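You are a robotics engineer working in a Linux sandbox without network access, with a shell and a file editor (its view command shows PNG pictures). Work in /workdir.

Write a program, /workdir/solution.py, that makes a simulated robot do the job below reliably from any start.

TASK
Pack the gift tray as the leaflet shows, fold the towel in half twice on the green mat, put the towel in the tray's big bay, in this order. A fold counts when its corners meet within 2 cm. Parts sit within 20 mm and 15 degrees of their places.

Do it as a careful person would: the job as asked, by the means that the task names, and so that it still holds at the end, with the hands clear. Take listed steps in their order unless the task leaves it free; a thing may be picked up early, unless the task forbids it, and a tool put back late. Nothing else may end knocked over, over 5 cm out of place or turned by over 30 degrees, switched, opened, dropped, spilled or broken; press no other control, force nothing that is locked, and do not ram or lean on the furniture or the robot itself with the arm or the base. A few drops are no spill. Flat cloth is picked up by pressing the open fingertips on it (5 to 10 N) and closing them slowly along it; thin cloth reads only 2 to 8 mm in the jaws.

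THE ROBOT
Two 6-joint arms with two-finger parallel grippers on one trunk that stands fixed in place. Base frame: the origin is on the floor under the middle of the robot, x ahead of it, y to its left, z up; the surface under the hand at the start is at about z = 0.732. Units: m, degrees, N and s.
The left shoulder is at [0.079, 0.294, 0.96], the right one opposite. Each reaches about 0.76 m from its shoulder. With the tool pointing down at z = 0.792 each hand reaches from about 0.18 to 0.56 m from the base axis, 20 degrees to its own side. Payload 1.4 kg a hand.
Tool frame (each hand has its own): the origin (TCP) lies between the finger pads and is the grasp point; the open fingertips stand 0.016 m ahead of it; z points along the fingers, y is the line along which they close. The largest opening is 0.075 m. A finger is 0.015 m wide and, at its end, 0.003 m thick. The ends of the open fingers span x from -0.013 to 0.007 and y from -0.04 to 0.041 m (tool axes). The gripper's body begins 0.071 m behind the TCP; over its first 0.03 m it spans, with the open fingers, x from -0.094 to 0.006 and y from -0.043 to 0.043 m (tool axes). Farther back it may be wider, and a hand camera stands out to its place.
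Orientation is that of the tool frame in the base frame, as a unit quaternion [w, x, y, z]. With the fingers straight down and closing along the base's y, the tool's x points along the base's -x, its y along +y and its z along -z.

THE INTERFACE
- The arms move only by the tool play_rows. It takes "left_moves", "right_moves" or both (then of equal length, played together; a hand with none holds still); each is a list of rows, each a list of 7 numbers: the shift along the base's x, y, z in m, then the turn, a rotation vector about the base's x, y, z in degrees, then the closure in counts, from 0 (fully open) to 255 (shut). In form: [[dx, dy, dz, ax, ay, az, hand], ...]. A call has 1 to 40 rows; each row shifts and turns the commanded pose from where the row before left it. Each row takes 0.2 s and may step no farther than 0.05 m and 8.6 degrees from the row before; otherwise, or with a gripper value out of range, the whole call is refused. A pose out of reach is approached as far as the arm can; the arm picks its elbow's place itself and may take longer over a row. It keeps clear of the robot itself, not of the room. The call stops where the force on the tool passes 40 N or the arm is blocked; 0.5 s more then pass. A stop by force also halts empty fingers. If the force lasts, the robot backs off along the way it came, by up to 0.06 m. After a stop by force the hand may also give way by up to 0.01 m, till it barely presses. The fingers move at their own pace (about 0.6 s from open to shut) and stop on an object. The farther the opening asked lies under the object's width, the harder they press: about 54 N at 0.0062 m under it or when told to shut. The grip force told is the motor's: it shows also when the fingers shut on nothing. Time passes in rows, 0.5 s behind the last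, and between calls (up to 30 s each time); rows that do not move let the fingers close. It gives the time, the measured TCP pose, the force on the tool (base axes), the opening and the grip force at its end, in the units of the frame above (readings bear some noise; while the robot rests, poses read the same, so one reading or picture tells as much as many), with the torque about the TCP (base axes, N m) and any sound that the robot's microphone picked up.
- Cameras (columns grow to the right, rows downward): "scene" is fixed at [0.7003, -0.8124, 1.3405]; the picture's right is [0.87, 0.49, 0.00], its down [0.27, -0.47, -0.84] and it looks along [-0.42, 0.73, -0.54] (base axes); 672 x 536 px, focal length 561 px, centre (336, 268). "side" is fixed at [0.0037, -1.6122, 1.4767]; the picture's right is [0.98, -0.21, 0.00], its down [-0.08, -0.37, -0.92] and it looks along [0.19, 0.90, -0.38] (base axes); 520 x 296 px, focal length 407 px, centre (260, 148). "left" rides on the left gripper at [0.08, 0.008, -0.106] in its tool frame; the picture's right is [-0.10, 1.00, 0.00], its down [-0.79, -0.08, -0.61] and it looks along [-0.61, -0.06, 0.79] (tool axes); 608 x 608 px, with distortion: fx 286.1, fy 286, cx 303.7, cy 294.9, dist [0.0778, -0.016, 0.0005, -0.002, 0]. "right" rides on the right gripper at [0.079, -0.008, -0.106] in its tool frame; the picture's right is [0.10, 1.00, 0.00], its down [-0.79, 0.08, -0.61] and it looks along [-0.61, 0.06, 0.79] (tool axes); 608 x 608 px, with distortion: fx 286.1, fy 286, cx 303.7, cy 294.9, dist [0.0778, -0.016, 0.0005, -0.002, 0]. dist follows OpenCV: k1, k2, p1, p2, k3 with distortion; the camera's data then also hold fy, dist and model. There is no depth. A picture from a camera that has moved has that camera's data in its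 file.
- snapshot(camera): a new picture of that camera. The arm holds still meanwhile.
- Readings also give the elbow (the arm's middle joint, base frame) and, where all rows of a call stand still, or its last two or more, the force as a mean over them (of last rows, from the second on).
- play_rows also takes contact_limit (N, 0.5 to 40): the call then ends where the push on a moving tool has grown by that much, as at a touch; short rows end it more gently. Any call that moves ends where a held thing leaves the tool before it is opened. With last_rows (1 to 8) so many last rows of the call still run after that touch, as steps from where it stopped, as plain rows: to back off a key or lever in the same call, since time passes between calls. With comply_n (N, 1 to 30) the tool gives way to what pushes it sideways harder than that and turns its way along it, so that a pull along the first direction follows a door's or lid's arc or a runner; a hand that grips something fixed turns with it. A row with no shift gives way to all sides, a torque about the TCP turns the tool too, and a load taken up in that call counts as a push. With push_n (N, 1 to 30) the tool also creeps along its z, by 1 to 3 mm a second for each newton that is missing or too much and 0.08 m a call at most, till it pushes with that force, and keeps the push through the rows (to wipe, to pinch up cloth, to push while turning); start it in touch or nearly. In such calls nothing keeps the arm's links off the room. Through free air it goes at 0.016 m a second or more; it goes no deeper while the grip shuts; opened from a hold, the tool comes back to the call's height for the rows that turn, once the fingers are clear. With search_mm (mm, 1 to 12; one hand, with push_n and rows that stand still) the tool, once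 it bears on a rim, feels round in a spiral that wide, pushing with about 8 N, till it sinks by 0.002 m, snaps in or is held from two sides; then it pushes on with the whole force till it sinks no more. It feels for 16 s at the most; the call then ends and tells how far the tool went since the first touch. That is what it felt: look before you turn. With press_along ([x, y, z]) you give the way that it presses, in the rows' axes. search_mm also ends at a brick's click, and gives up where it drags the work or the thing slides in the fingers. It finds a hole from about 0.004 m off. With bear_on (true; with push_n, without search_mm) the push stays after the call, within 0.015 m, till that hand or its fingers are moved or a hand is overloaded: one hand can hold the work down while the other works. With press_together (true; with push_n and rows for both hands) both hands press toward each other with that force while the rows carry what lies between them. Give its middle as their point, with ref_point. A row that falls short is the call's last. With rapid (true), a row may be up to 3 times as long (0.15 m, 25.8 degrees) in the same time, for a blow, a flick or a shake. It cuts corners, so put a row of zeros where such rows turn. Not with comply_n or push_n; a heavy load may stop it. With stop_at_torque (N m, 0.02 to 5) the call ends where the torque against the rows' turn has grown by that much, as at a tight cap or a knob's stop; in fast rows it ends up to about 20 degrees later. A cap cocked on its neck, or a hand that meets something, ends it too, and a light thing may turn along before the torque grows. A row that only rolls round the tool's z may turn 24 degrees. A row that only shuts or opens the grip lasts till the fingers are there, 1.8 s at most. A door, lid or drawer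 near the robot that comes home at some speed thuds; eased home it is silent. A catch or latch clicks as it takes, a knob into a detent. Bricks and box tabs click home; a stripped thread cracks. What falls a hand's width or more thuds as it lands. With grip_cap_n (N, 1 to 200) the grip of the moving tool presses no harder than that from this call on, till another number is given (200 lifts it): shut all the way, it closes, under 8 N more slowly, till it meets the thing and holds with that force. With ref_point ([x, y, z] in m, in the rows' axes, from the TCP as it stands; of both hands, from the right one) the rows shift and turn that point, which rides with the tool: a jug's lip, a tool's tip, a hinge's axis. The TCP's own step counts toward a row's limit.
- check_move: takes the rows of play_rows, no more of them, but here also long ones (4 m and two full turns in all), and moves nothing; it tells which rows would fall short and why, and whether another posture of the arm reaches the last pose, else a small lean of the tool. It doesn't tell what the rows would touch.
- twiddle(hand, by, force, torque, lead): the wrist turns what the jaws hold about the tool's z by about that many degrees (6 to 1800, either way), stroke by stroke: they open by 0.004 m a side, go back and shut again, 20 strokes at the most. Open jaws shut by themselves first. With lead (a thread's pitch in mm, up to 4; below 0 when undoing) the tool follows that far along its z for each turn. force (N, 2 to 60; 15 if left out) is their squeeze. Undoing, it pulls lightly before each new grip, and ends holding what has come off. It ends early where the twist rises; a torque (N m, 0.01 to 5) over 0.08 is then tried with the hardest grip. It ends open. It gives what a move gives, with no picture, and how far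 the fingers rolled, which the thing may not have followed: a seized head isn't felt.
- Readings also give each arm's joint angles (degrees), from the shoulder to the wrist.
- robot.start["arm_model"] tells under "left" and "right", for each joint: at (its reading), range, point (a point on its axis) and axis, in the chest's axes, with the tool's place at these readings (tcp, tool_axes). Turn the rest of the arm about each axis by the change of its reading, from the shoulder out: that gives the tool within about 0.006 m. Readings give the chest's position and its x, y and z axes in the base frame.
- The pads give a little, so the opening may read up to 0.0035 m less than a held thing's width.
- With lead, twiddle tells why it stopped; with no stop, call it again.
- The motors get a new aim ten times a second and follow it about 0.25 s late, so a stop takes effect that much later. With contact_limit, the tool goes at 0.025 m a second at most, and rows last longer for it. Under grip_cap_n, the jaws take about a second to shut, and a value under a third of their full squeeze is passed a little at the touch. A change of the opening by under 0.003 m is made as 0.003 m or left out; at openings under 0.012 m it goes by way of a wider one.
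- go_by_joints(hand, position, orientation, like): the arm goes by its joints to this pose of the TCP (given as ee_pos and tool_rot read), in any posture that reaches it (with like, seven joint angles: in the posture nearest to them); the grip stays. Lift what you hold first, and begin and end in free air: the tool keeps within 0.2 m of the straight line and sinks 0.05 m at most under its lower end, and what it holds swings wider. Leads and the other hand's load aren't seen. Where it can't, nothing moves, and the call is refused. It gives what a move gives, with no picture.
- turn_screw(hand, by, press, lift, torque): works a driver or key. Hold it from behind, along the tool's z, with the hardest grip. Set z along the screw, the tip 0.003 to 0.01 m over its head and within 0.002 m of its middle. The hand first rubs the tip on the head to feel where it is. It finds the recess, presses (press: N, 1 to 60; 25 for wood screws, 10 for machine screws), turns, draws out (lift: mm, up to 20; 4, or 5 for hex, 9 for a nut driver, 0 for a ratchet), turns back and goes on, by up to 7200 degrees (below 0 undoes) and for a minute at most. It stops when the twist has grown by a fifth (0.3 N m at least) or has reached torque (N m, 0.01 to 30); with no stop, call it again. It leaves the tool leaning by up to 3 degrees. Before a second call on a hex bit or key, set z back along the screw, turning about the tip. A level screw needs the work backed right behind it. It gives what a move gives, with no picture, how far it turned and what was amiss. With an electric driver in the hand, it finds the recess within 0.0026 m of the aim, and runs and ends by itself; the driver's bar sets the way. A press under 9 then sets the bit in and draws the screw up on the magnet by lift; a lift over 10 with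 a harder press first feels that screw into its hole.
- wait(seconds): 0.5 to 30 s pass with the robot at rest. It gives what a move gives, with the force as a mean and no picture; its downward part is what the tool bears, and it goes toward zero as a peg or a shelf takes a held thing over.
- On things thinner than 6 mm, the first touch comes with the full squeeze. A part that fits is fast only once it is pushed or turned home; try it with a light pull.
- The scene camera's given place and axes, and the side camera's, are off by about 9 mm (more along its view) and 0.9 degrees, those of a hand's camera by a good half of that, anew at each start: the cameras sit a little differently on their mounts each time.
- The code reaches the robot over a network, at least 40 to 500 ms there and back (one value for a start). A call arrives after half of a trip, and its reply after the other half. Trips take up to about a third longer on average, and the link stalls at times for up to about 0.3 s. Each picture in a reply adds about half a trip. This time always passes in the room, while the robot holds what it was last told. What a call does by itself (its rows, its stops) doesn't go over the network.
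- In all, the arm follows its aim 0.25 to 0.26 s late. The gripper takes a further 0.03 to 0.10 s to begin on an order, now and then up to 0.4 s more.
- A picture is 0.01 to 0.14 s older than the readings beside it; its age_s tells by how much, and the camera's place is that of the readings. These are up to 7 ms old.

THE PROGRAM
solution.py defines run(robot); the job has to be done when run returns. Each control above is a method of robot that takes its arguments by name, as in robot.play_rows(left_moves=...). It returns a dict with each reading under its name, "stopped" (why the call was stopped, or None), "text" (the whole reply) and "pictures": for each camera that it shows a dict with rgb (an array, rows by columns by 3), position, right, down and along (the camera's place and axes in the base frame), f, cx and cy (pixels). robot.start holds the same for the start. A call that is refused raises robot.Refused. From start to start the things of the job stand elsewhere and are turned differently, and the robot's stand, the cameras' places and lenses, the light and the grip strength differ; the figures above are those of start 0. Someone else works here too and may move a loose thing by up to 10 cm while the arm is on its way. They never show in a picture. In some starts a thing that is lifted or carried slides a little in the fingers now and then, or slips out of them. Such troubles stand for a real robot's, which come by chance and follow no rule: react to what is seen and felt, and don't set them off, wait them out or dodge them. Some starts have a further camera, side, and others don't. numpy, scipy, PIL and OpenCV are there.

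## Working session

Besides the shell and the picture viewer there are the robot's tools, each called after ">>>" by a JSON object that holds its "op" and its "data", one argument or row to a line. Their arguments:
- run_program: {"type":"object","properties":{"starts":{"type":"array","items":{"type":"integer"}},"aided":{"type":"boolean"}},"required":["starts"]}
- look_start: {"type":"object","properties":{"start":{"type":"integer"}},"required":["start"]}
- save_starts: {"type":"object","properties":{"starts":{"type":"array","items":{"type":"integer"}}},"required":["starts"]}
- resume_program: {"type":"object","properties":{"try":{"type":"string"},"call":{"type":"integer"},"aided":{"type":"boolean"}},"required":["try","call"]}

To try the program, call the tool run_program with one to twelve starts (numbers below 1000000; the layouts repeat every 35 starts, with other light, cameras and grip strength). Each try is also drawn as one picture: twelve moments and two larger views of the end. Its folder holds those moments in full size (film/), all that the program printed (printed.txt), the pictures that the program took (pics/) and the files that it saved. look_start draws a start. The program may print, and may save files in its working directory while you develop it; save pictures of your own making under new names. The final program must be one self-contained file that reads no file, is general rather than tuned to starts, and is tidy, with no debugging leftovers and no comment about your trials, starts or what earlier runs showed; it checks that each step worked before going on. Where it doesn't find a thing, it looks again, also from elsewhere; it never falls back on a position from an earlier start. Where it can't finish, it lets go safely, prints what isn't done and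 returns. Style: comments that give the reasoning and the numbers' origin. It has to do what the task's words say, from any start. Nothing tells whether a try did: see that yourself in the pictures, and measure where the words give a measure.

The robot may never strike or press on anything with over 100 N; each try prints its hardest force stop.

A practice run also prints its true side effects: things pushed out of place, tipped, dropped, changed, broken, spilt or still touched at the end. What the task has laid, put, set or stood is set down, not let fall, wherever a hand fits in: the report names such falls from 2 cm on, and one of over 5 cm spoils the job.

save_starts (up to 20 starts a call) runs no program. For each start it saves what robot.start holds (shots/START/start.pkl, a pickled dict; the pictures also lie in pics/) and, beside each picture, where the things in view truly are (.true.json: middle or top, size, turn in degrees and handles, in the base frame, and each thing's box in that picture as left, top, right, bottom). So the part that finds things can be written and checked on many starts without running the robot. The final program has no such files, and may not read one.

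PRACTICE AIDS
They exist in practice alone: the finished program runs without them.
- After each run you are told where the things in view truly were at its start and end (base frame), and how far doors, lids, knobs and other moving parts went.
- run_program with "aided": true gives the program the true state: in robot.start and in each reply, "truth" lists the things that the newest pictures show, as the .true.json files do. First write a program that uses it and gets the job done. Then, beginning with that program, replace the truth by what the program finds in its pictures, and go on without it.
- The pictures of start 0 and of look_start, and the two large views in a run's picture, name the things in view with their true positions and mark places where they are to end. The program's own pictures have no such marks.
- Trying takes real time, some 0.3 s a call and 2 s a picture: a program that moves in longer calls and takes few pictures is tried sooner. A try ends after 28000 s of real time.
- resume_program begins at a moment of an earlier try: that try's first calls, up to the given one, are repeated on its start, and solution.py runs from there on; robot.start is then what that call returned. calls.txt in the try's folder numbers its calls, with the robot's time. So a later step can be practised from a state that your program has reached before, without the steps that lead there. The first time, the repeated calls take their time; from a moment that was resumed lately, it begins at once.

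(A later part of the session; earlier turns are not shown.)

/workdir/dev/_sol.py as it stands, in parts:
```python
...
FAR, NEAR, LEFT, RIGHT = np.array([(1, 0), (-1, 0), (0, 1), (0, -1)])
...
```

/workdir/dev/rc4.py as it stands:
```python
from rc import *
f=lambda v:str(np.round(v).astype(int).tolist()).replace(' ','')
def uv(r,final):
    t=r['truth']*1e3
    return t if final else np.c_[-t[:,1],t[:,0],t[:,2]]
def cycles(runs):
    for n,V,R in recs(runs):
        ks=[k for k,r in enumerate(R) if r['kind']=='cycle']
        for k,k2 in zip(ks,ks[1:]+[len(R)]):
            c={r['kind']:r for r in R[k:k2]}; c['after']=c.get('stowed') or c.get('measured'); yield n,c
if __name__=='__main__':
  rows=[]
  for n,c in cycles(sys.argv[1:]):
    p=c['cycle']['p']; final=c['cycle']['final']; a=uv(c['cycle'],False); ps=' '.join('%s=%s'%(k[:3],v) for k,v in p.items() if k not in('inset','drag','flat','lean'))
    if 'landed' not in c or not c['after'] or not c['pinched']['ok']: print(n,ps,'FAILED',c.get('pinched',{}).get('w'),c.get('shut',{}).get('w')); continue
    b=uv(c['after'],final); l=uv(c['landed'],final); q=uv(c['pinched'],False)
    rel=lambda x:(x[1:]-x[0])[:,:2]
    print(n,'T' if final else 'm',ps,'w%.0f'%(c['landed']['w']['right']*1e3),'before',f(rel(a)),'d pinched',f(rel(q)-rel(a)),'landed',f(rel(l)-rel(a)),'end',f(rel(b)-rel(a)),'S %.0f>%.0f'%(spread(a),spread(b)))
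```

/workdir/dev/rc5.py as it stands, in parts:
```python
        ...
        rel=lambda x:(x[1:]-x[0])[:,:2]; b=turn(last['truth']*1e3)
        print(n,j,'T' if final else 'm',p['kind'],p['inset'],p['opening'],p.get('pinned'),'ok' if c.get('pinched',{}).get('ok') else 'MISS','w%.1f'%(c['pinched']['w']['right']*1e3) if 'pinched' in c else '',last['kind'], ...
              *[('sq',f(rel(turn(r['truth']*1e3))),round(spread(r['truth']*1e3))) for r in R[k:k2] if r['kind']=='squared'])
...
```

```bash
cd /workdir/dev; sed -i "s/'pin',f(rel(c\['pinched'\]\['truth'\]\*1e3)-rel(a)),'land',f(rel(turn(c\['landed'\]\['truth'\]\*1e3))-rel(a)) if 'landed' in c else ''/'stop',int(bool(c['shut']['stopped'])),'z',f(c['pinched']['truth'][:,2]*1e3),'wl %.1f'%(c['landed']['w']['right']*1e3) if 'landed' in c else ''/" rc5.py;  python3 rc5.py 040 177:0 177:1 175:2 182:0 182:1; python3 rc.py 12 040 | grep -v "^040.* o 32"
```

```text
040_175 0 m A 0.04 0.074 True ok w10.8 measured before [[-3,-8],[4,-11],[20,-6]] stop 0 z [3,25,47,56] wl 10.8 change [[-139,-125],[-143,-128],[-147,-127]] S 23>197
040_175 1 m A 0.055 0.074 True ok w11.5 measured before [[-142,-133],[-139,-139],[-127,-133]] stop 0 z [3,6,29,70] wl 11.5 change [[19,-13],[12,-15],[13,-19]] S 197>200
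040_175 2 T A 0.04 0.074 False ok w10.4 stowed before [[-123,-146],[-127,-154],[-114,-152]] stop 0 z [3,33,35,43] wl 9.4 change [[0,4],[-4,3],[-7,-1]] S 200>200
040_176 0 m A 0.055 0.074 False ok w11.7 measured before [[2,-5],[6,-12],[5,-1]] stop 1 z [29,31,37,64] wl 11.4 change [[3,-7],[8,-10],[1,-3]] S 13>26
040_176 1 m A 0.055 0.074 False ok w12.8 measured before [[5,-12],[14,-22],[6,-4]] stop 0 z [31,24,31,74] wl 12.3 change [[-3,6],[-3,8],[-9,11]] S 26>25
040_176 2 T A 0.04 0.074 True ok w11.9 stowed before [[2,-6],[11,-14],[-3,7]] stop 1 z [33,34,35,73] wl 10.6 change [[-4,5],[-3,5],[-4,7]] S 25>27
040_177 0 m A 0.055 0.074 True ok w11.7 measured before [[-1,-4],[2,-1],[6,1]] stop 1 z [29,35,43,72] wl 11.3 change [[0,-3],[3,-9],[-2,-5]] S 9>11
040_177 1 m A 0.055 0.074 True ok w10.9 measured before [[-1,-7],[5,-10],[4,-4]] stop 0 z [3,18,35,63] wl 10.1 change [[-164,-131],[-163,-135],[-162,-133]] S 11>215
040_177 2 T A 0.04 0.074 True MISS w74.9 pinched before [[-165,-138],[-158,-145],[-158,-137]] stop 1 z [3,5,18,36] wl 9.7 change [[34,290],[27,295],[30,286]] S 215>201
040_178 0 m A 0.055 0.074 True ok w10.8 measured before [[-5,-8],[0,-3],[17,-1]] stop 1 z [34,48,51,79] wl 10.4 change [[0,-6],[-4,-10],[-4,-10]] S 23>18
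040_178 1 m A 0.04 0.074 False ok w12.4 measured before [[-5,-14],[-4,-13],[13,-11]] stop 0 z [26,26,38,82] wl 12.0 change [[5,-3],[5,0],[0,4]] S 18>17
040_178 2 T A 0.055 0.074 False ok w12.0 stowed before [[0,-17],[1,-13],[13,-7]] stop 0 z [25,19,34,84] wl 11.2 change [[8,0],[6,5],[7,3]] S 17>20
040_180 0 m A 0.04 0.074 True ok w11.6 measured before [[-3,-4],[2,-6],[-2,-1]] stop 1 z [30,34,46,81] wl 11.1 change [[4,-7],[5,-5],[4,-4]] S 6>13
040_180 1 m A 0.055 0.074 False ok w13.8 measured before [[1,-11],[7,-11],[2,-5]] stop 1 z [24,25,36,57] wl 12.5 change [[0,4],[2,-3],[0,-4]] S 13>17
040_180 2 T A 0.04 0.074 False ok w13.1 stowed before [[1,-7],[9,-14],[2,-9]] stop 0 z [27,26,37,58] wl 12.5 change [[-1,-3],[-3,4],[-3,6]] S 17>12
040_182 0 m A 0.055 0.074 False ok w11.7 measured before [[-8,-2],[-4,-6],[-5,5]] stop 0 z [30,32,41,69] wl 11.6 change [[-1,-2],[1,-1],[-10,6]] S 11>22
040_182 1 m A 0.055 0.074 True ok w12.8 measured before [[-9,-4],[-3,-7],[-15,11]] stop 1 z [30,34,43,82] wl 12.4 change [[-1,1],[3,0],[-2,3]] S 22>27
040_182 2 T A 0.055 0.074 True ok w12.1 stowed before [[-10,-3],[0,-7],[-17,14]] stop 1 z [28,34,38,76] wl 11.1 change [[-2,1],[-3,1],[-6,1]] S 27>29
040_187 0 m A 0.055 0.074 False ok w11.0 measured before [[-7,-5],[-6,-8],[-4,-4]] stop 0 z [21,28,35,72] wl 10.3 change [[7,-4],[11,-16],[8,-16]] S 10>25
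040_187 1 m A 0.04 0.074 True ok w12.3 measured before [[0,-9],[5,-24],[4,-20]] stop 1 z [29,27,26,52] wl 11.8 change [[4,0],[5,3],[1,5]] S 25>23
040_187 2 T A 0.04 0.074 True ok w12.7 stowed before [[4,-9],[10,-21],[5,-15]] stop 0 z [28,35,34,53] wl 11.5 change [[2,2],[3,6],[5,7]] S 23>20
040_193 0 m A 0.055 0.074 True ok w13.1 measured before [[-7,2],[-4,-2],[1,11]] stop 1 z [19,25,37,72] wl 12.6 change [[2,-5],[2,-10],[-7,-2]] S 14>21
040_193 1 m A 0.055 0.074 False ok w12.8 measured before [[-5,-3],[-2,-12],[-6,9]] stop 0 z [20,26,33,73] wl 12.1 change [[0,1],[1,1],[0,1]] S 21>22
040_193 2 T A 0.055 0.074 False ok w11.6 stowed before [[-5,-2],[-1,-11],[-6,10]] stop 1 z [19,28,31,70] wl 9.4 change [[9,0],[10,-1],[11,-1]] S 22>21
040_194 0 m A 0.055 0.074 True ok w13.5 measured before [[0,0],[5,-6],[2,6]] stop 0 z [13,20,36,71] wl 13.2 change [[-4,-1],[-7,-4],[-12,5]] S 12>22
040_194 1 m A 0.04 0.074 False ok w10.3 measured before [[-4,-1],[-2,-10],[-10,11]] stop 0 z [20,25,43,71] wl 10.0 change [[1,-5],[3,-6],[1,-6]] S 22>23
040_194 2 T A 0.04 0.074 True ok w11.0 stowed before [[-3,-6],[1,-16],[-9,5]] stop 0 z [47,52,44,78] wl 9.5 change [[7,2],[11,3],[6,5]] S 23>27
040_209 0 m A 0.055 0.074 False ok w11.6 measured before [[-3,-5],[0,-3],[3,2]] stop 0 z [26,23,48,86] wl 11.3 change [[2,-1],[3,-6],[0,-6]] S 9>9
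040_209 1 m A 0.055 0.074 True ok w12.4 measured before [[-1,-6],[3,-9],[3,-4]] stop 1 z [24,23,44,67] wl 11.9 change [[-4,9],[-2,1],[-2,1]] S 9>13
040_209 2 T A 0.055 0.074 True ok w11.9 left before [[-5,3],[1,-8],[1,-3]] stop 1 z [34,41,40,58] wl 11.1 change [[2,1],[3,9],[0,13]] S 13>10
  N 10 o 32.0±0.0(0.5) tries 1.1±0.3(0.3) stop 0.2±0.4(-0.0) tilt 21.5±16.2(0.5) bite 20.0±2.0(0.3) pz 2.3±1.5(0.1) Fz 4.4±1.3(0.3) cx 0.2±1.1(-0.0) w 2.5±0.4(-0.3) G 43.0±18.7(0.4) inj 13.5±2.0(0.5) seen -1.3±0.5(-0.2) slide 8.8±2.7(0.0) slide2 -1.7±1.1(0.3) slide3 2.3±3.7(-0.8) land 2.0±2.3(0.1) z 10.9±0.5(0.5) flap 3.3±4.1(1.0) res -3.6±2.9(-0.4) resy -5.0±3.8(0.7) cz 11.8±2.2(0.1)
  N 10 o 32.0±0.1(0.1) tries 1.1±0.3(-0.1) stop 0.2±0.4(-0.2) tilt 17.6±12.5(-0.4) bite 20.2±1.8(0.5) pz 0.8±1.4(-0.2) Fz 4.9±1.2(-0.2) cx -0.4±1.6(-0.6) w 2.6±0.4(0.7) G 44.2±17.3(0.2) inj 13.7±6.4(0.9) seen -1.5±0.6(-0.3) slide 12.2±6.2(0.7) slide2 -0.5±0.5(-0.3) slide3 1.5±2.8(-0.0) land 12.3±3.6(0.4) z 12.0±0.9(-0.0) flap 14.7±8.0(1.0) res -3.9±7.4(-0.9) resy -10.8±3.9(-0.8) cz 11.0±2.1(-0.8)
040_175 {} tries 1 tilt -3 ltilt -16 lbank -35 bite 39 cy -21 w 6.5 slide 4 slide2 12 slide3 5 land 28 z 22 flap3 29 flap2 34 f1y -13 y1 -8 y2 -11 y3 -6 dx2 3 dx3 3 x1 -3 x2 4 x3 20 z3 25 S 23
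040_176 {} tries 1 tilt 7 ltilt 8 lbank -35 bite 33 cy -17 w 6.4 slide 4 slide2 16 slide3 6 land 28 z 19 flap3 23 flap2 34 f1y -8 y1 -5 y2 -12 y3 -1 dx2 4 dx3 4 x1 2 x2 6 x3 5 z3 20 S 13
040_177 {} tries 1 tilt 8 ltilt 8 lbank -20 bite 35 cy -16 w 6.2 slide 4 slide2 21 slide3 1 land 27 z 15 flap3 25 flap2 27 f1y -13 y1 -4 y2 -1 y3 1 dx2 2 dx3 3 x1 -1 x2 2 x3 6 z3 22 S 9
040_178 {} tries 1 tilt -12 ltilt -0 lbank 16 bite 38 cy -16 w 6.4 slide 4 slide2 21 slide3 -0 land 22 z 14 flap3 23 flap2 25 f1y -19 y1 -8 y2 -3 y3 -1 dx2 8 dx3 5 x1 -5 x2 0 x3 17 z3 28 S 23
040_180 {} tries 1 tilt 8 ltilt 8 lbank 1 bite 34 cy -15 w 6.7 slide 4 slide2 19 slide3 -1 land 26 z 13 flap3 28 flap2 33 f1y -8 y1 -4 y2 -6 y3 -1 dx2 5 dx3 3 x1 -3 x2 2 x3 -2 z3 24 S 6
040_182 {} tries 1 tilt 8 ltilt 9 lbank -20 bite 36 cy -14 w 6.6 slide 5 slide2 17 slide3 2 land 27 z 16 flap3 20 flap2 31 f1y -8 y1 -2 y2 -6 y3 5 dx2 -1 dx3 -1 x1 -8 x2 -4 x3 -5 z3 21 S 11
040_187 {} tries 1 tilt 8 ltilt 8 lbank 15 bite 39 cy -17 w 5.5 slide 4 slide2 23 slide3 0 land 23 z 14 flap3 27 flap2 31 f1y -13 y1 -5 y2 -8 y3 -4 dx2 -0 dx3 -1 x1 -7 x2 -6 x3 -4 z3 24 S 10
040_193 {} tries 1 tilt 8 ltilt 8 lbank -31 bite 37 cy -16 w 6.5 slide 1 slide2 3 slide3 2 land 31 z 16 flap3 18 flap2 31 f1y -5 y1 2 y2 -2 y3 11 dx2 -4 dx3 -0 x1 -7 x2 -4 x3 1 z3 21 S 14
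040_194 {} tries 1 tilt 8 ltilt 8 lbank -15 bite 34 cy -16 w 7.5 slide 2 slide2 4 slide3 1 land 27 z 15 flap3 20 flap2 32 f1y -8 y1 0 y2 -6 y3 6 dx2 1 dx3 1 x1 0 x2 5 x3 2 z3 23 S 12
040_209 {} tries 1 tilt -4 ltilt 0 lbank -15 bite 36 cy -19 w 7.3 slide 3 slide2 8 slide3 -3 land 29 z 16 flap3 30 flap2 35 f1y -13 y1 -5 y2 -3 y3 2 dx2 3 dx3 3 x1 -3 x2 0 x3 3 z3 22 S 9
  N 10 tilt 3.6±6.9(-0.3) ltilt 4.2±7.5(-0.5) lbank -13.9±17.9(0.2) bite 36.1±1.9(0.3) cy -16.8±1.9(-0.6) w 6.6±0.5(-0.1) slide 3.5±1.1(0.4) slide2 14.4±6.9(0.3) slide3 1.3±2.5(-0.3) land 26.9±2.7(-0.2) z 15.9±2.5(0.2) flap3 24.4±3.8(1.0) flap2 31.4±3.1(0.3) f1y -10.8±3.9(-0.4) y1 -3.9±3.0(-0.7) y2 -5.8±3.5(-0.2) y3 1.2±4.8(-0.8) dx2 2.0±3.2(0.5) dx3 1.9±2.0(0.4) x1 -3.5±3.1(0.2) x2 0.5±3.9(0.2) x3 4.3±7.9(0.2) z3 23.0±2.2(0.3) S 13.1±5.4(-0.1)
```

View /workdir/pics/m.png

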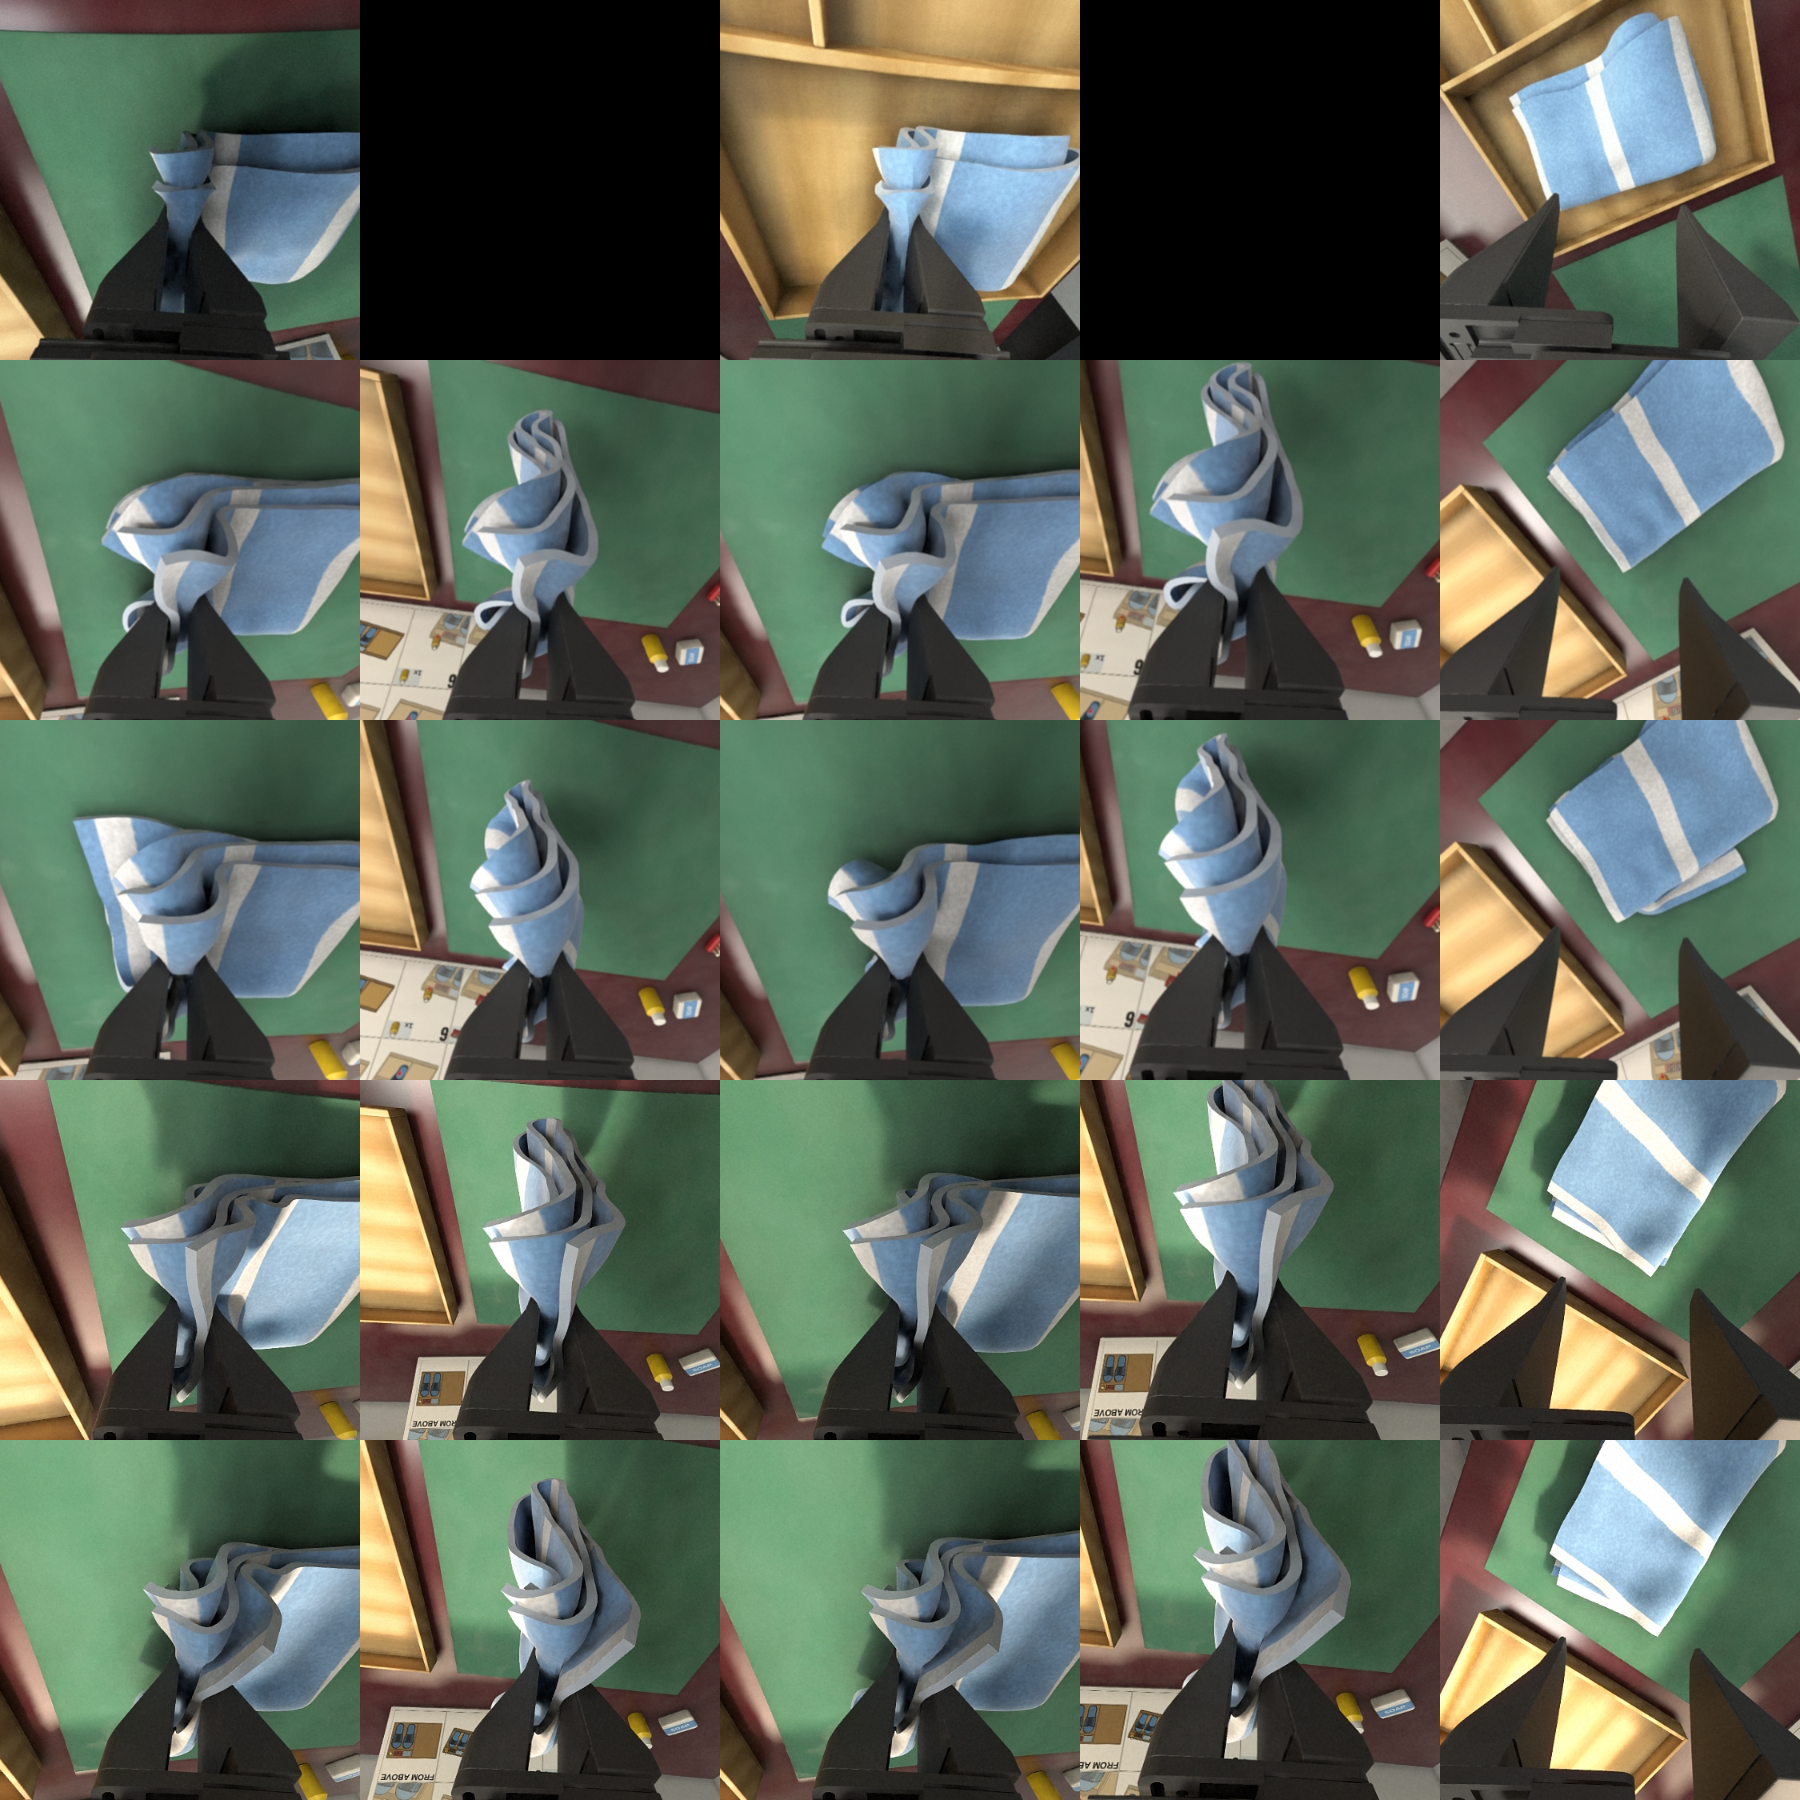

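```bash
cd /workdir/dev; python3 rc.py 1 036 037 038 039 040 | grep " l o \|  N" | cut -c1-200; grep -c "LEFT BEHIND" ../runs/03[2-9]*/out.txt ../runs/04*/out.txt | grep -v ":0"; grep "PINCH FAILED" ../runs/03[2-9]*/out.txt ../runs/04*/out.txt | cut -c1-120
```

```text
  N 50 o 32.0±0.1(-0.1) tries 1.1±0.3(0.3) stop 0.2±0.4(0.0) tilt 24.3±15.6(0.1) bite 20.4±2.2(0.3) pz 2.1±1.6(0.1) Fz 4.5±1.2(0.2) cx 0.3±1.6(-0.2) w 2.5±0.3(0.2) G 49.8±11.5(0.1) inj 13.5±3.0(0.5) s
039_140 l o 32 tries 2 stop 0 tilt 16 bite 18 pz 1 Fz 6 cx -6 w 2.2 G 54 inj 11 seen -2 slide 4 slide2 -0 slide3 5 land 10 z 11 flap 1 res 4 resy -8 cz 9
036_104 l o 32 tries 2 stop 1 tilt 8 bite 21 pz -1 Fz 5 cx -2 w 2.5 G 56 inj 11 seen -2 slide 7 slide2 -0 slide3 1 land 8 z 11 flap 2 res 5 resy -8 cz 9
037_123 l o 32 tries 1 stop 0 tilt 40 bite 21 pz 4 Fz 4 cx -1 w 2.2 G 43 inj 10 seen -1 slide 6 slide2 -1 slide3 3 land 13 z 13 flap 4 res 6 resy -5 cz 10
040_193 l o 32 tries 1 stop 0 tilt 40 bite 20 pz 4 Fz 8 cx 1 w 2.4 G 48 inj 8 seen -1 slide 7 slide2 -1 slide3 9 land 13 z 13 flap 5 res -1 resy -5 cz 13
037_112 l o 32 tries 1 stop 1 tilt 24 bite 18 pz 3 Fz 3 cx -1 w 2.2 G 52 inj 8 seen -1 slide 10 slide2 -0 slide3 0 land 12 z 12 flap 7 res 5 resy -12 cz 10
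037_105 l o 32 tries 2 stop 1 tilt 8 bite 22 pz 0 Fz 5 cx -1 w 3.6 G 54 inj 24 seen -1 slide -1 slide2 1 slide3 8 land 17 z 11 flap 8 res 1 resy -6 cz 9
039_143 l o 32 tries 2 stop 0 tilt 8 bite 18 pz 1 Fz 6 cx -3 w 2.5 G 51 inj 13 seen -2 slide 6 slide2 -1 slide3 3 land 12 z 10 flap 9 res 0 resy -6 cz 14
040_176 l o 32 tries 1 stop 0 tilt 12 bite 20 pz 0 Fz 5 cx -1 w 2.6 G 14 inj 10 seen -1 slide 8 slide2 -1 slide3 -0 land 10 z 12 flap 9 res 1 resy -8 cz 12
038_107 l o 32 tries 1 stop 1 tilt 8 bite 19 pz -1 Fz 4 cx 0 w 2.3 G 54 inj 10 seen 0 slide 8 slide2 1 slide3 -0 land 9 z 11 flap 9 res 0 resy -12 cz 9
039_145 l o 32 tries 1 stop 1 tilt 20 bite 20 pz 2 Fz 5 cx -0 w 2.3 G 50 inj 5 seen -1 slide 6 slide2 -0 slide3 -0 land 13 z 12 flap 10 res 3 resy -4 cz 10
040_182 l o 32 tries 1 stop 0 tilt 24 bite 20 pz 0 Fz 3 cx 0 w 2.2 G 52 inj 9 seen -2 slide 8 slide2 -0 slide3 0 land 11 z 13 flap 10 res 1 resy -8 cz 12
037_107 l o 32 tries 1 stop 0 tilt 8 bite 22 pz -0 Fz 5 cx 2 w 2.3 G 54 inj 9 seen -1 slide 7 slide2 0 slide3 -0 land 9 z 11 flap 10 res -1 resy -10 cz 10
037_131 l o 32 tries 1 stop 1 tilt 24 bite 21 pz 1 Fz 4 cx 0 w 2.1 G 54 inj 9 seen -1 slide 9 slide2 -1 slide3 0 land 12 z 12 flap 10 res 2 resy -8 cz 11
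038_123 l o 32 tries 1 stop 0 tilt 40 bite 21 pz 4 Fz 5 cx -1 w 2.2 G 50 inj 8 seen -1 slide 5 slide2 -1 slide3 1 land 12 z 14 flap 10 res 1 resy -6 cz 10
039_142 l o 32 tries 2 stop 0 tilt 12 bite 21 pz 1 Fz 4 cx 0 w 2.3 G 54 inj 10 seen -3 slide 7 slide2 -1 slide3 0 land 7 z 10 flap 10 res -3 resy -10 cz 10
038_124 l o 32 tries 1 stop 0 tilt 40 bite 16 pz 3 Fz 5 cx -0 w 2.0 G 60 inj 13 seen -1 slide 16 slide2 0 slide3 -0 land 12 z 11 flap 10 res 2 resy -6 cz 9
039_141 l o 32 tries 1 stop 0 tilt 12 bite 20 pz 1 Fz 3 cx 0 w 2.3 G 54 inj 8 seen -1 slide 7 slide2 0 slide3 0 land 10 z 11 flap 10 res 0 resy -10 cz 12
037_124 l o 32 tries 1 stop 0 tilt 41 bite 16 pz 5 Fz 3 cx -0 w 2.0 G 60 inj 11 seen -2 slide 15 slide2 0 slide3 -0 land 11 z 12 flap 11 res 0 resy -8 cz 9
040_177 l o 32 tries 1 stop 0 tilt 8 bite 19 pz -0 Fz 4 cx -0 w 2.3 G 54 inj 9 seen -1 slide 8 slide2 0 slide3 -0 land 8 z 10 flap 11 res -3 resy -13 cz 11
038_108 l o 32 tries 1 stop 0 tilt 8 bite 20 pz 0 Fz 7 cx 0 w 2.4 G 51 inj 8 seen -2 slide 8 slide2 0 slide3 1 land 6 z 10 flap 11 res -6 resy -11 cz 9
036_96 l o 32 tries 1 stop 0 tilt 24 bite 19 pz 1 Fz 4 cx -0 w 2.0 G 55 inj 8 seen -2 slide 7 slide2 0 slide3 -0 land 12 z 12 flap 11 res 1 resy -12 cz 11
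036_73 l o 32 tries 1 stop 0 tilt 8 bite 19 pz -0 Fz 7 cx 1 w 2.4 G 51 inj 7 seen -2 slide 8 slide2 -0 slide3 -0 land 6 z 10 flap 11 res -5 resy -9 cz 9
036_77 l o 32 tries 1 stop 0 tilt 24 bite 21 pz 1 Fz 4 cx -1 w 2.3 G 48 inj 10 seen -1 slide 6 slide2 -0 slide3 1 land 13 z 13 flap 11 res 1 resy -12 cz 11
038_112 l o 32 tries 1 stop 0 tilt 24 bite 21 pz 1 Fz 5 cx -3 w 2.2 G 52 inj 10 seen -1 slide 5 slide2 -0 slide3 0 land 13 z 13 flap 11 res 2 resy -5 cz 11
040_187 l o 32 tries 2 stop 1 tilt 8 bite 18 pz -0 Fz 4 cx -2 w 2.5 G 52 inj 10 seen -3 slide 10 slide2 0 slide3 -1 land 7 z 11 flap 11 res -3 resy -13 cz 10
039_159 l o 32 tries 1 stop 0 tilt 40 bite 20 pz 3 Fz 4 cx 1 w 2.2 G 60 inj 13 seen -1 slide 14 slide2 0 slide3 -0 land 12 z 11 flap 11 res 1 resy -7 cz 9
037_126 l o 32 tries 1 stop 1 tilt 44 bite 17 pz 4 Fz 5 cx -0 w 2.3 G 50 inj 16 seen -1 slide 23 slide2 -0 slide3 2 land 16 z 13 flap 11 res 3 resy -10 cz 12
038_117 l o 32 tries 1 stop 0 tilt 8 bite 20 pz 1 Fz 6 cx 2 w 2.3 G 52 inj 4 seen -5 slide 9 slide2 0 slide3 0 land 10 z 10 flap 11 res -1 resy -12 cz 10
036_91 l o 32 tries 1 stop 0 tilt 40 bite 15 pz 4 Fz 4 cx 1 w 2.2 G 50 inj 10 seen -2 slide 16 slide2 -1 slide3 0 land 10 z 11 flap 11 res -1 resy -10 cz 11
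040_180 l o 32 tries 1 stop 0 tilt 20 bite 22 pz 1 Fz 6 cx 1 w 2.2 G 50 inj 9 seen -2 slide 7 slide2 -0 slide3 0 land 14 z 13 flap 12 res 2 resy -8 cz 12
037_106 l o 32 tries 1 stop 1 tilt 12 bite 21 pz 2 Fz 6 cx 1 w 2.4 G 54 inj 8 seen -1 slide 7 slide2 0 slide3 0 land 8 z 11 flap 12 res -4 resy -9 cz 12
036_93 l o 32 tries 1 stop 0 tilt 32 bite 18 pz 3 Fz 4 cx 2 w 2.1 G 57 inj 12 seen -1 slide 14 slide2 0 slide3 -0 land 12 z 11 flap 12 res 0 resy -10 cz 11
039_152 l o 32 tries 1 stop 0 tilt 8 bite 19 pz -0 Fz 5 cx 1 w 2.3 G 52 inj 8 seen -1 slide 9 slide2 2 slide3 -2 land 9 z 11 flap 13 res -2 resy -11 cz 11
040_209 l o 32 tries 1 stop 1 tilt 8 bite 21 pz -1 Fz 6 cx -0 w 3.2 G 7 inj 14 seen -1 slide 12 slide2 -1 slide3 1 land 11 z 11 flap 13 res -3 resy -13 cz 15
038_110 l o 32 tries 1 stop 0 tilt 20 bite 21 pz 1 Fz 4 cx -2 w 2.5 G 50 inj 11 seen -0 slide 6 slide2 0 slide3 -0 land 12 z 12 flap 14 res -2 resy -8 cz 10
038_106 l o 32 tries 1 stop 0 tilt 12 bite 23 pz 1 Fz 5 cx -1 w 2.4 G 54 inj 14 seen -1 slide 10 slide2 0 slide3 1 land 12 z 11 flap 15 res -4 resy -13 cz 12
037_116 l o 32 tries 1 stop 0 tilt 8 bite 20 pz -1 Fz 4 cx 2 w 2.4 G 50 inj 7 seen -2 slide 8 slide2 0 slide3 0 land 5 z 13 flap 17 res -12 resy -8 cz 17
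036_89 l o 32 tries 1 stop 0 tilt 40 bite 18 pz 3 Fz 5 cx 1 w 2.3 G 60 inj 22 seen -2 slide 24 slide2 0 slide3 4 land 21 z 13 flap 17 res 0 resy -8 cz 15
040_194 l o 32 tries 1 stop 0 tilt 40 bite 17 pz 3 Fz 5 cx 1 w 2.5 G 59 inj 22 seen -2 slide 25 slide2 0 slide3 0 land 20 z 13 flap 17 res 3 resy -8 cz 9
038_105 l o 32 tries 1 stop 0 tilt 8 bite 22 pz -0 Fz 3 cx -2 w 2.6 G 54 inj 22 seen -2 slide 17 slide2 0 slide3 2 land 13 z 12 flap 19 res -8 resy -9 cz 15
036_81 l o 32 tries 1 stop 0 tilt 8 bite 19 pz -0 Fz 5 cx 2 w 2.2 G 50 inj 6 seen -2 slide 9 slide2 1 slide3 -1 land 4 z 13 flap 19 res -14 resy -10 cz 16
036_86 l o 32 tries 1 stop 0 tilt 8 bite 22 pz -1 Fz 4 cx -1 w 2.9 G 59 inj 23 seen -2 slide 19 slide2 -0 slide3 0 land 17 z 10 flap 20 res -3 resy -10 cz 9
037_110 l o 32 tries 1 stop 0 tilt 20 bite 21 pz 2 Fz 4 cx -1 w 2.3 G 50 inj 10 seen -1 slide 7 slide2 0 slide3 0 land 14 z 13 flap 21 res -7 resy -8 cz 10
039_161 l o 32 tries 1 stop 0 tilt 40 bite 16 pz 5 Fz 4 cx 1 w 2.6 G 50 inj 18 seen -2 slide 23 slide2 0 slide3 -2 land 18 z 13 flap 25 res -5 resy -7 cz 12
039_147 l o 32 tries 1 stop 0 tilt 24 bite 22 pz 2 Fz 3 cx -2 w 3.4 G 52 inj 20 seen -2 slide 15 slide2 1 slide3 -1 land 16 z 11 flap 26 res -9 resy -10 cz 13
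040_175 l o 32 tries 1 stop 0 tilt 8 bite 22 pz 0 Fz 4 cx 0 w 2.9 G 54 inj 23 seen -2 slide 22 slide2 -1 slide3 4 land 15 z 12 flap 27 res -16 resy -13 cz 8
036_70 l o 32 tries 1 stop 0 tilt 8 bite 21 pz -0 Fz 5 cx -0 w 3.0 G 53 inj 22 seen -2 slide 20 slide2 -3 slide3 2 land 19 z 12 flap 28 res -11 resy -13 cz 11
040_178 l o 32 tries 1 stop 0 tilt 8 bite 24 pz 0 Fz 5 cx -5 w 3.2 G 51 inj 25 seen -1 slide 15 slide2 -1 slide3 2 land 14 z 12 flap 32 res -20 resy -19 cz 8
039_158 l o 32 tries 1 stop 0 tilt 40 bite 21 pz 5 Fz 6 cx 0 w 3.1 G 50 inj 17 seen -1 slide 14 slide2 0 slide3 -1 land 16 z 14 flap 33 res -16 resy -15 cz 10
038_116 l o 32 tries 1 stop 0 tilt 8 bite 21 pz 0 Fz 5 cx -0 w 3.0 G 50 inj 3 seen -19 slide 18 slide2 0 slide3 1 land -10 z 12 flap 39 res -50 resy -13 cz 7
  N 50 o 32.0±0.1(0.0) tries 1.1±0.3(-0.3) stop 0.2±0.4(-0.3) tilt 20.1±13.1(-0.1) bite 19.8±1.9(0.3) pz 1.4±1.7(-0.0) Fz 4.7±1.0(-0.0) cx -0.3±1.5(0.0) w 2.5±0.4(0.6) G 51.2±9.0(0.0) inj 12.1±5.6(0.4
../runs/032_start10/out.txt:!PINCH FAILED 1 [0.044, 0.044] None corners [[137.7, -185.7], [120.8, 196.9]]
../runs/036_start104/out.txt:!PINCH FAILED 1 [0.0439, 0.0445] None corners [[138.3, -184.8], [122.0, 196.5]]
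../runs/036_start86/out.txt:!PINCH FAILED 4 [0.0748] None corners [[-126.6, -207.3]]
../runs/037_start105/out.txt:!PINCH FAILED 1 [0.0436, 0.0442] None corners [[137.9, -184.6], [120.7, 197.0]]
../runs/037_start105/out.txt:!PINCH FAILED 4 [0.075] None corners [[-124.5, 1.9]]
../runs/037_start106/out.txt:!PINCH FAILED 4 [0.0751] None corners [[-134.1, -22.4]]
../runs/037_start106/out.txt:!PINCH FAILED 4 [0.0748] None corners [[-131.9, -12.1]]
../runs/037_start112/out.txt:!PINCH FAILED 4 [0.0746] None corners [[-121.2, 2.2]]
../runs/037_start116/out.txt:!PINCH FAILED 4 [0.0748] None corners [[-143.5, -26.4]]
../runs/037_start116/out.txt:!PINCH FAILED 4 [0.0748] None corners [[-143.3, -18.5]]
../runs/037_start116/out.txt:!PINCH FAILED 4 [0.0751] None corners [[-141.5, -6.4]]
../runs/037_start116/out.txt:!PINCH FAILED 4 [0.0748] None corners [[-138.4, -1.7]]
../runs/037_start116/out.txt:!PINCH FAILED 4 [0.0748] None corners [[-137.4, 3.9]]
../runs/038_start116/out.txt:!PINCH FAILED 2 [0.057] None corners [[-174.5, 156.9]]
../runs/038_start116/out.txt:!PINCH FAILED 2 [0.057] None corners [[-174.6, 163.1]]
../runs/039_start140/out.txt:!PINCH FAILED 1 [0.0442, 0.0438] None corners [[139.1, -184.7], [121.5, 196.4]]
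../runs/039_start142/out.txt:!PINCH FAILED 1 [0.0445, 0.0437] None corners [[138.2, -187.4], [121.7, 197.2]]
../runs/040_start177/out.txt:!PINCH FAILED 4 [0.0749] None corners [[-111.3, -165.0]]
../runs/040_start187/out.txt:!PINCH FAILED 1 [0.0445, 0.0437] None corners [[136.9, -184.5], [121.8, 196.7]]
```

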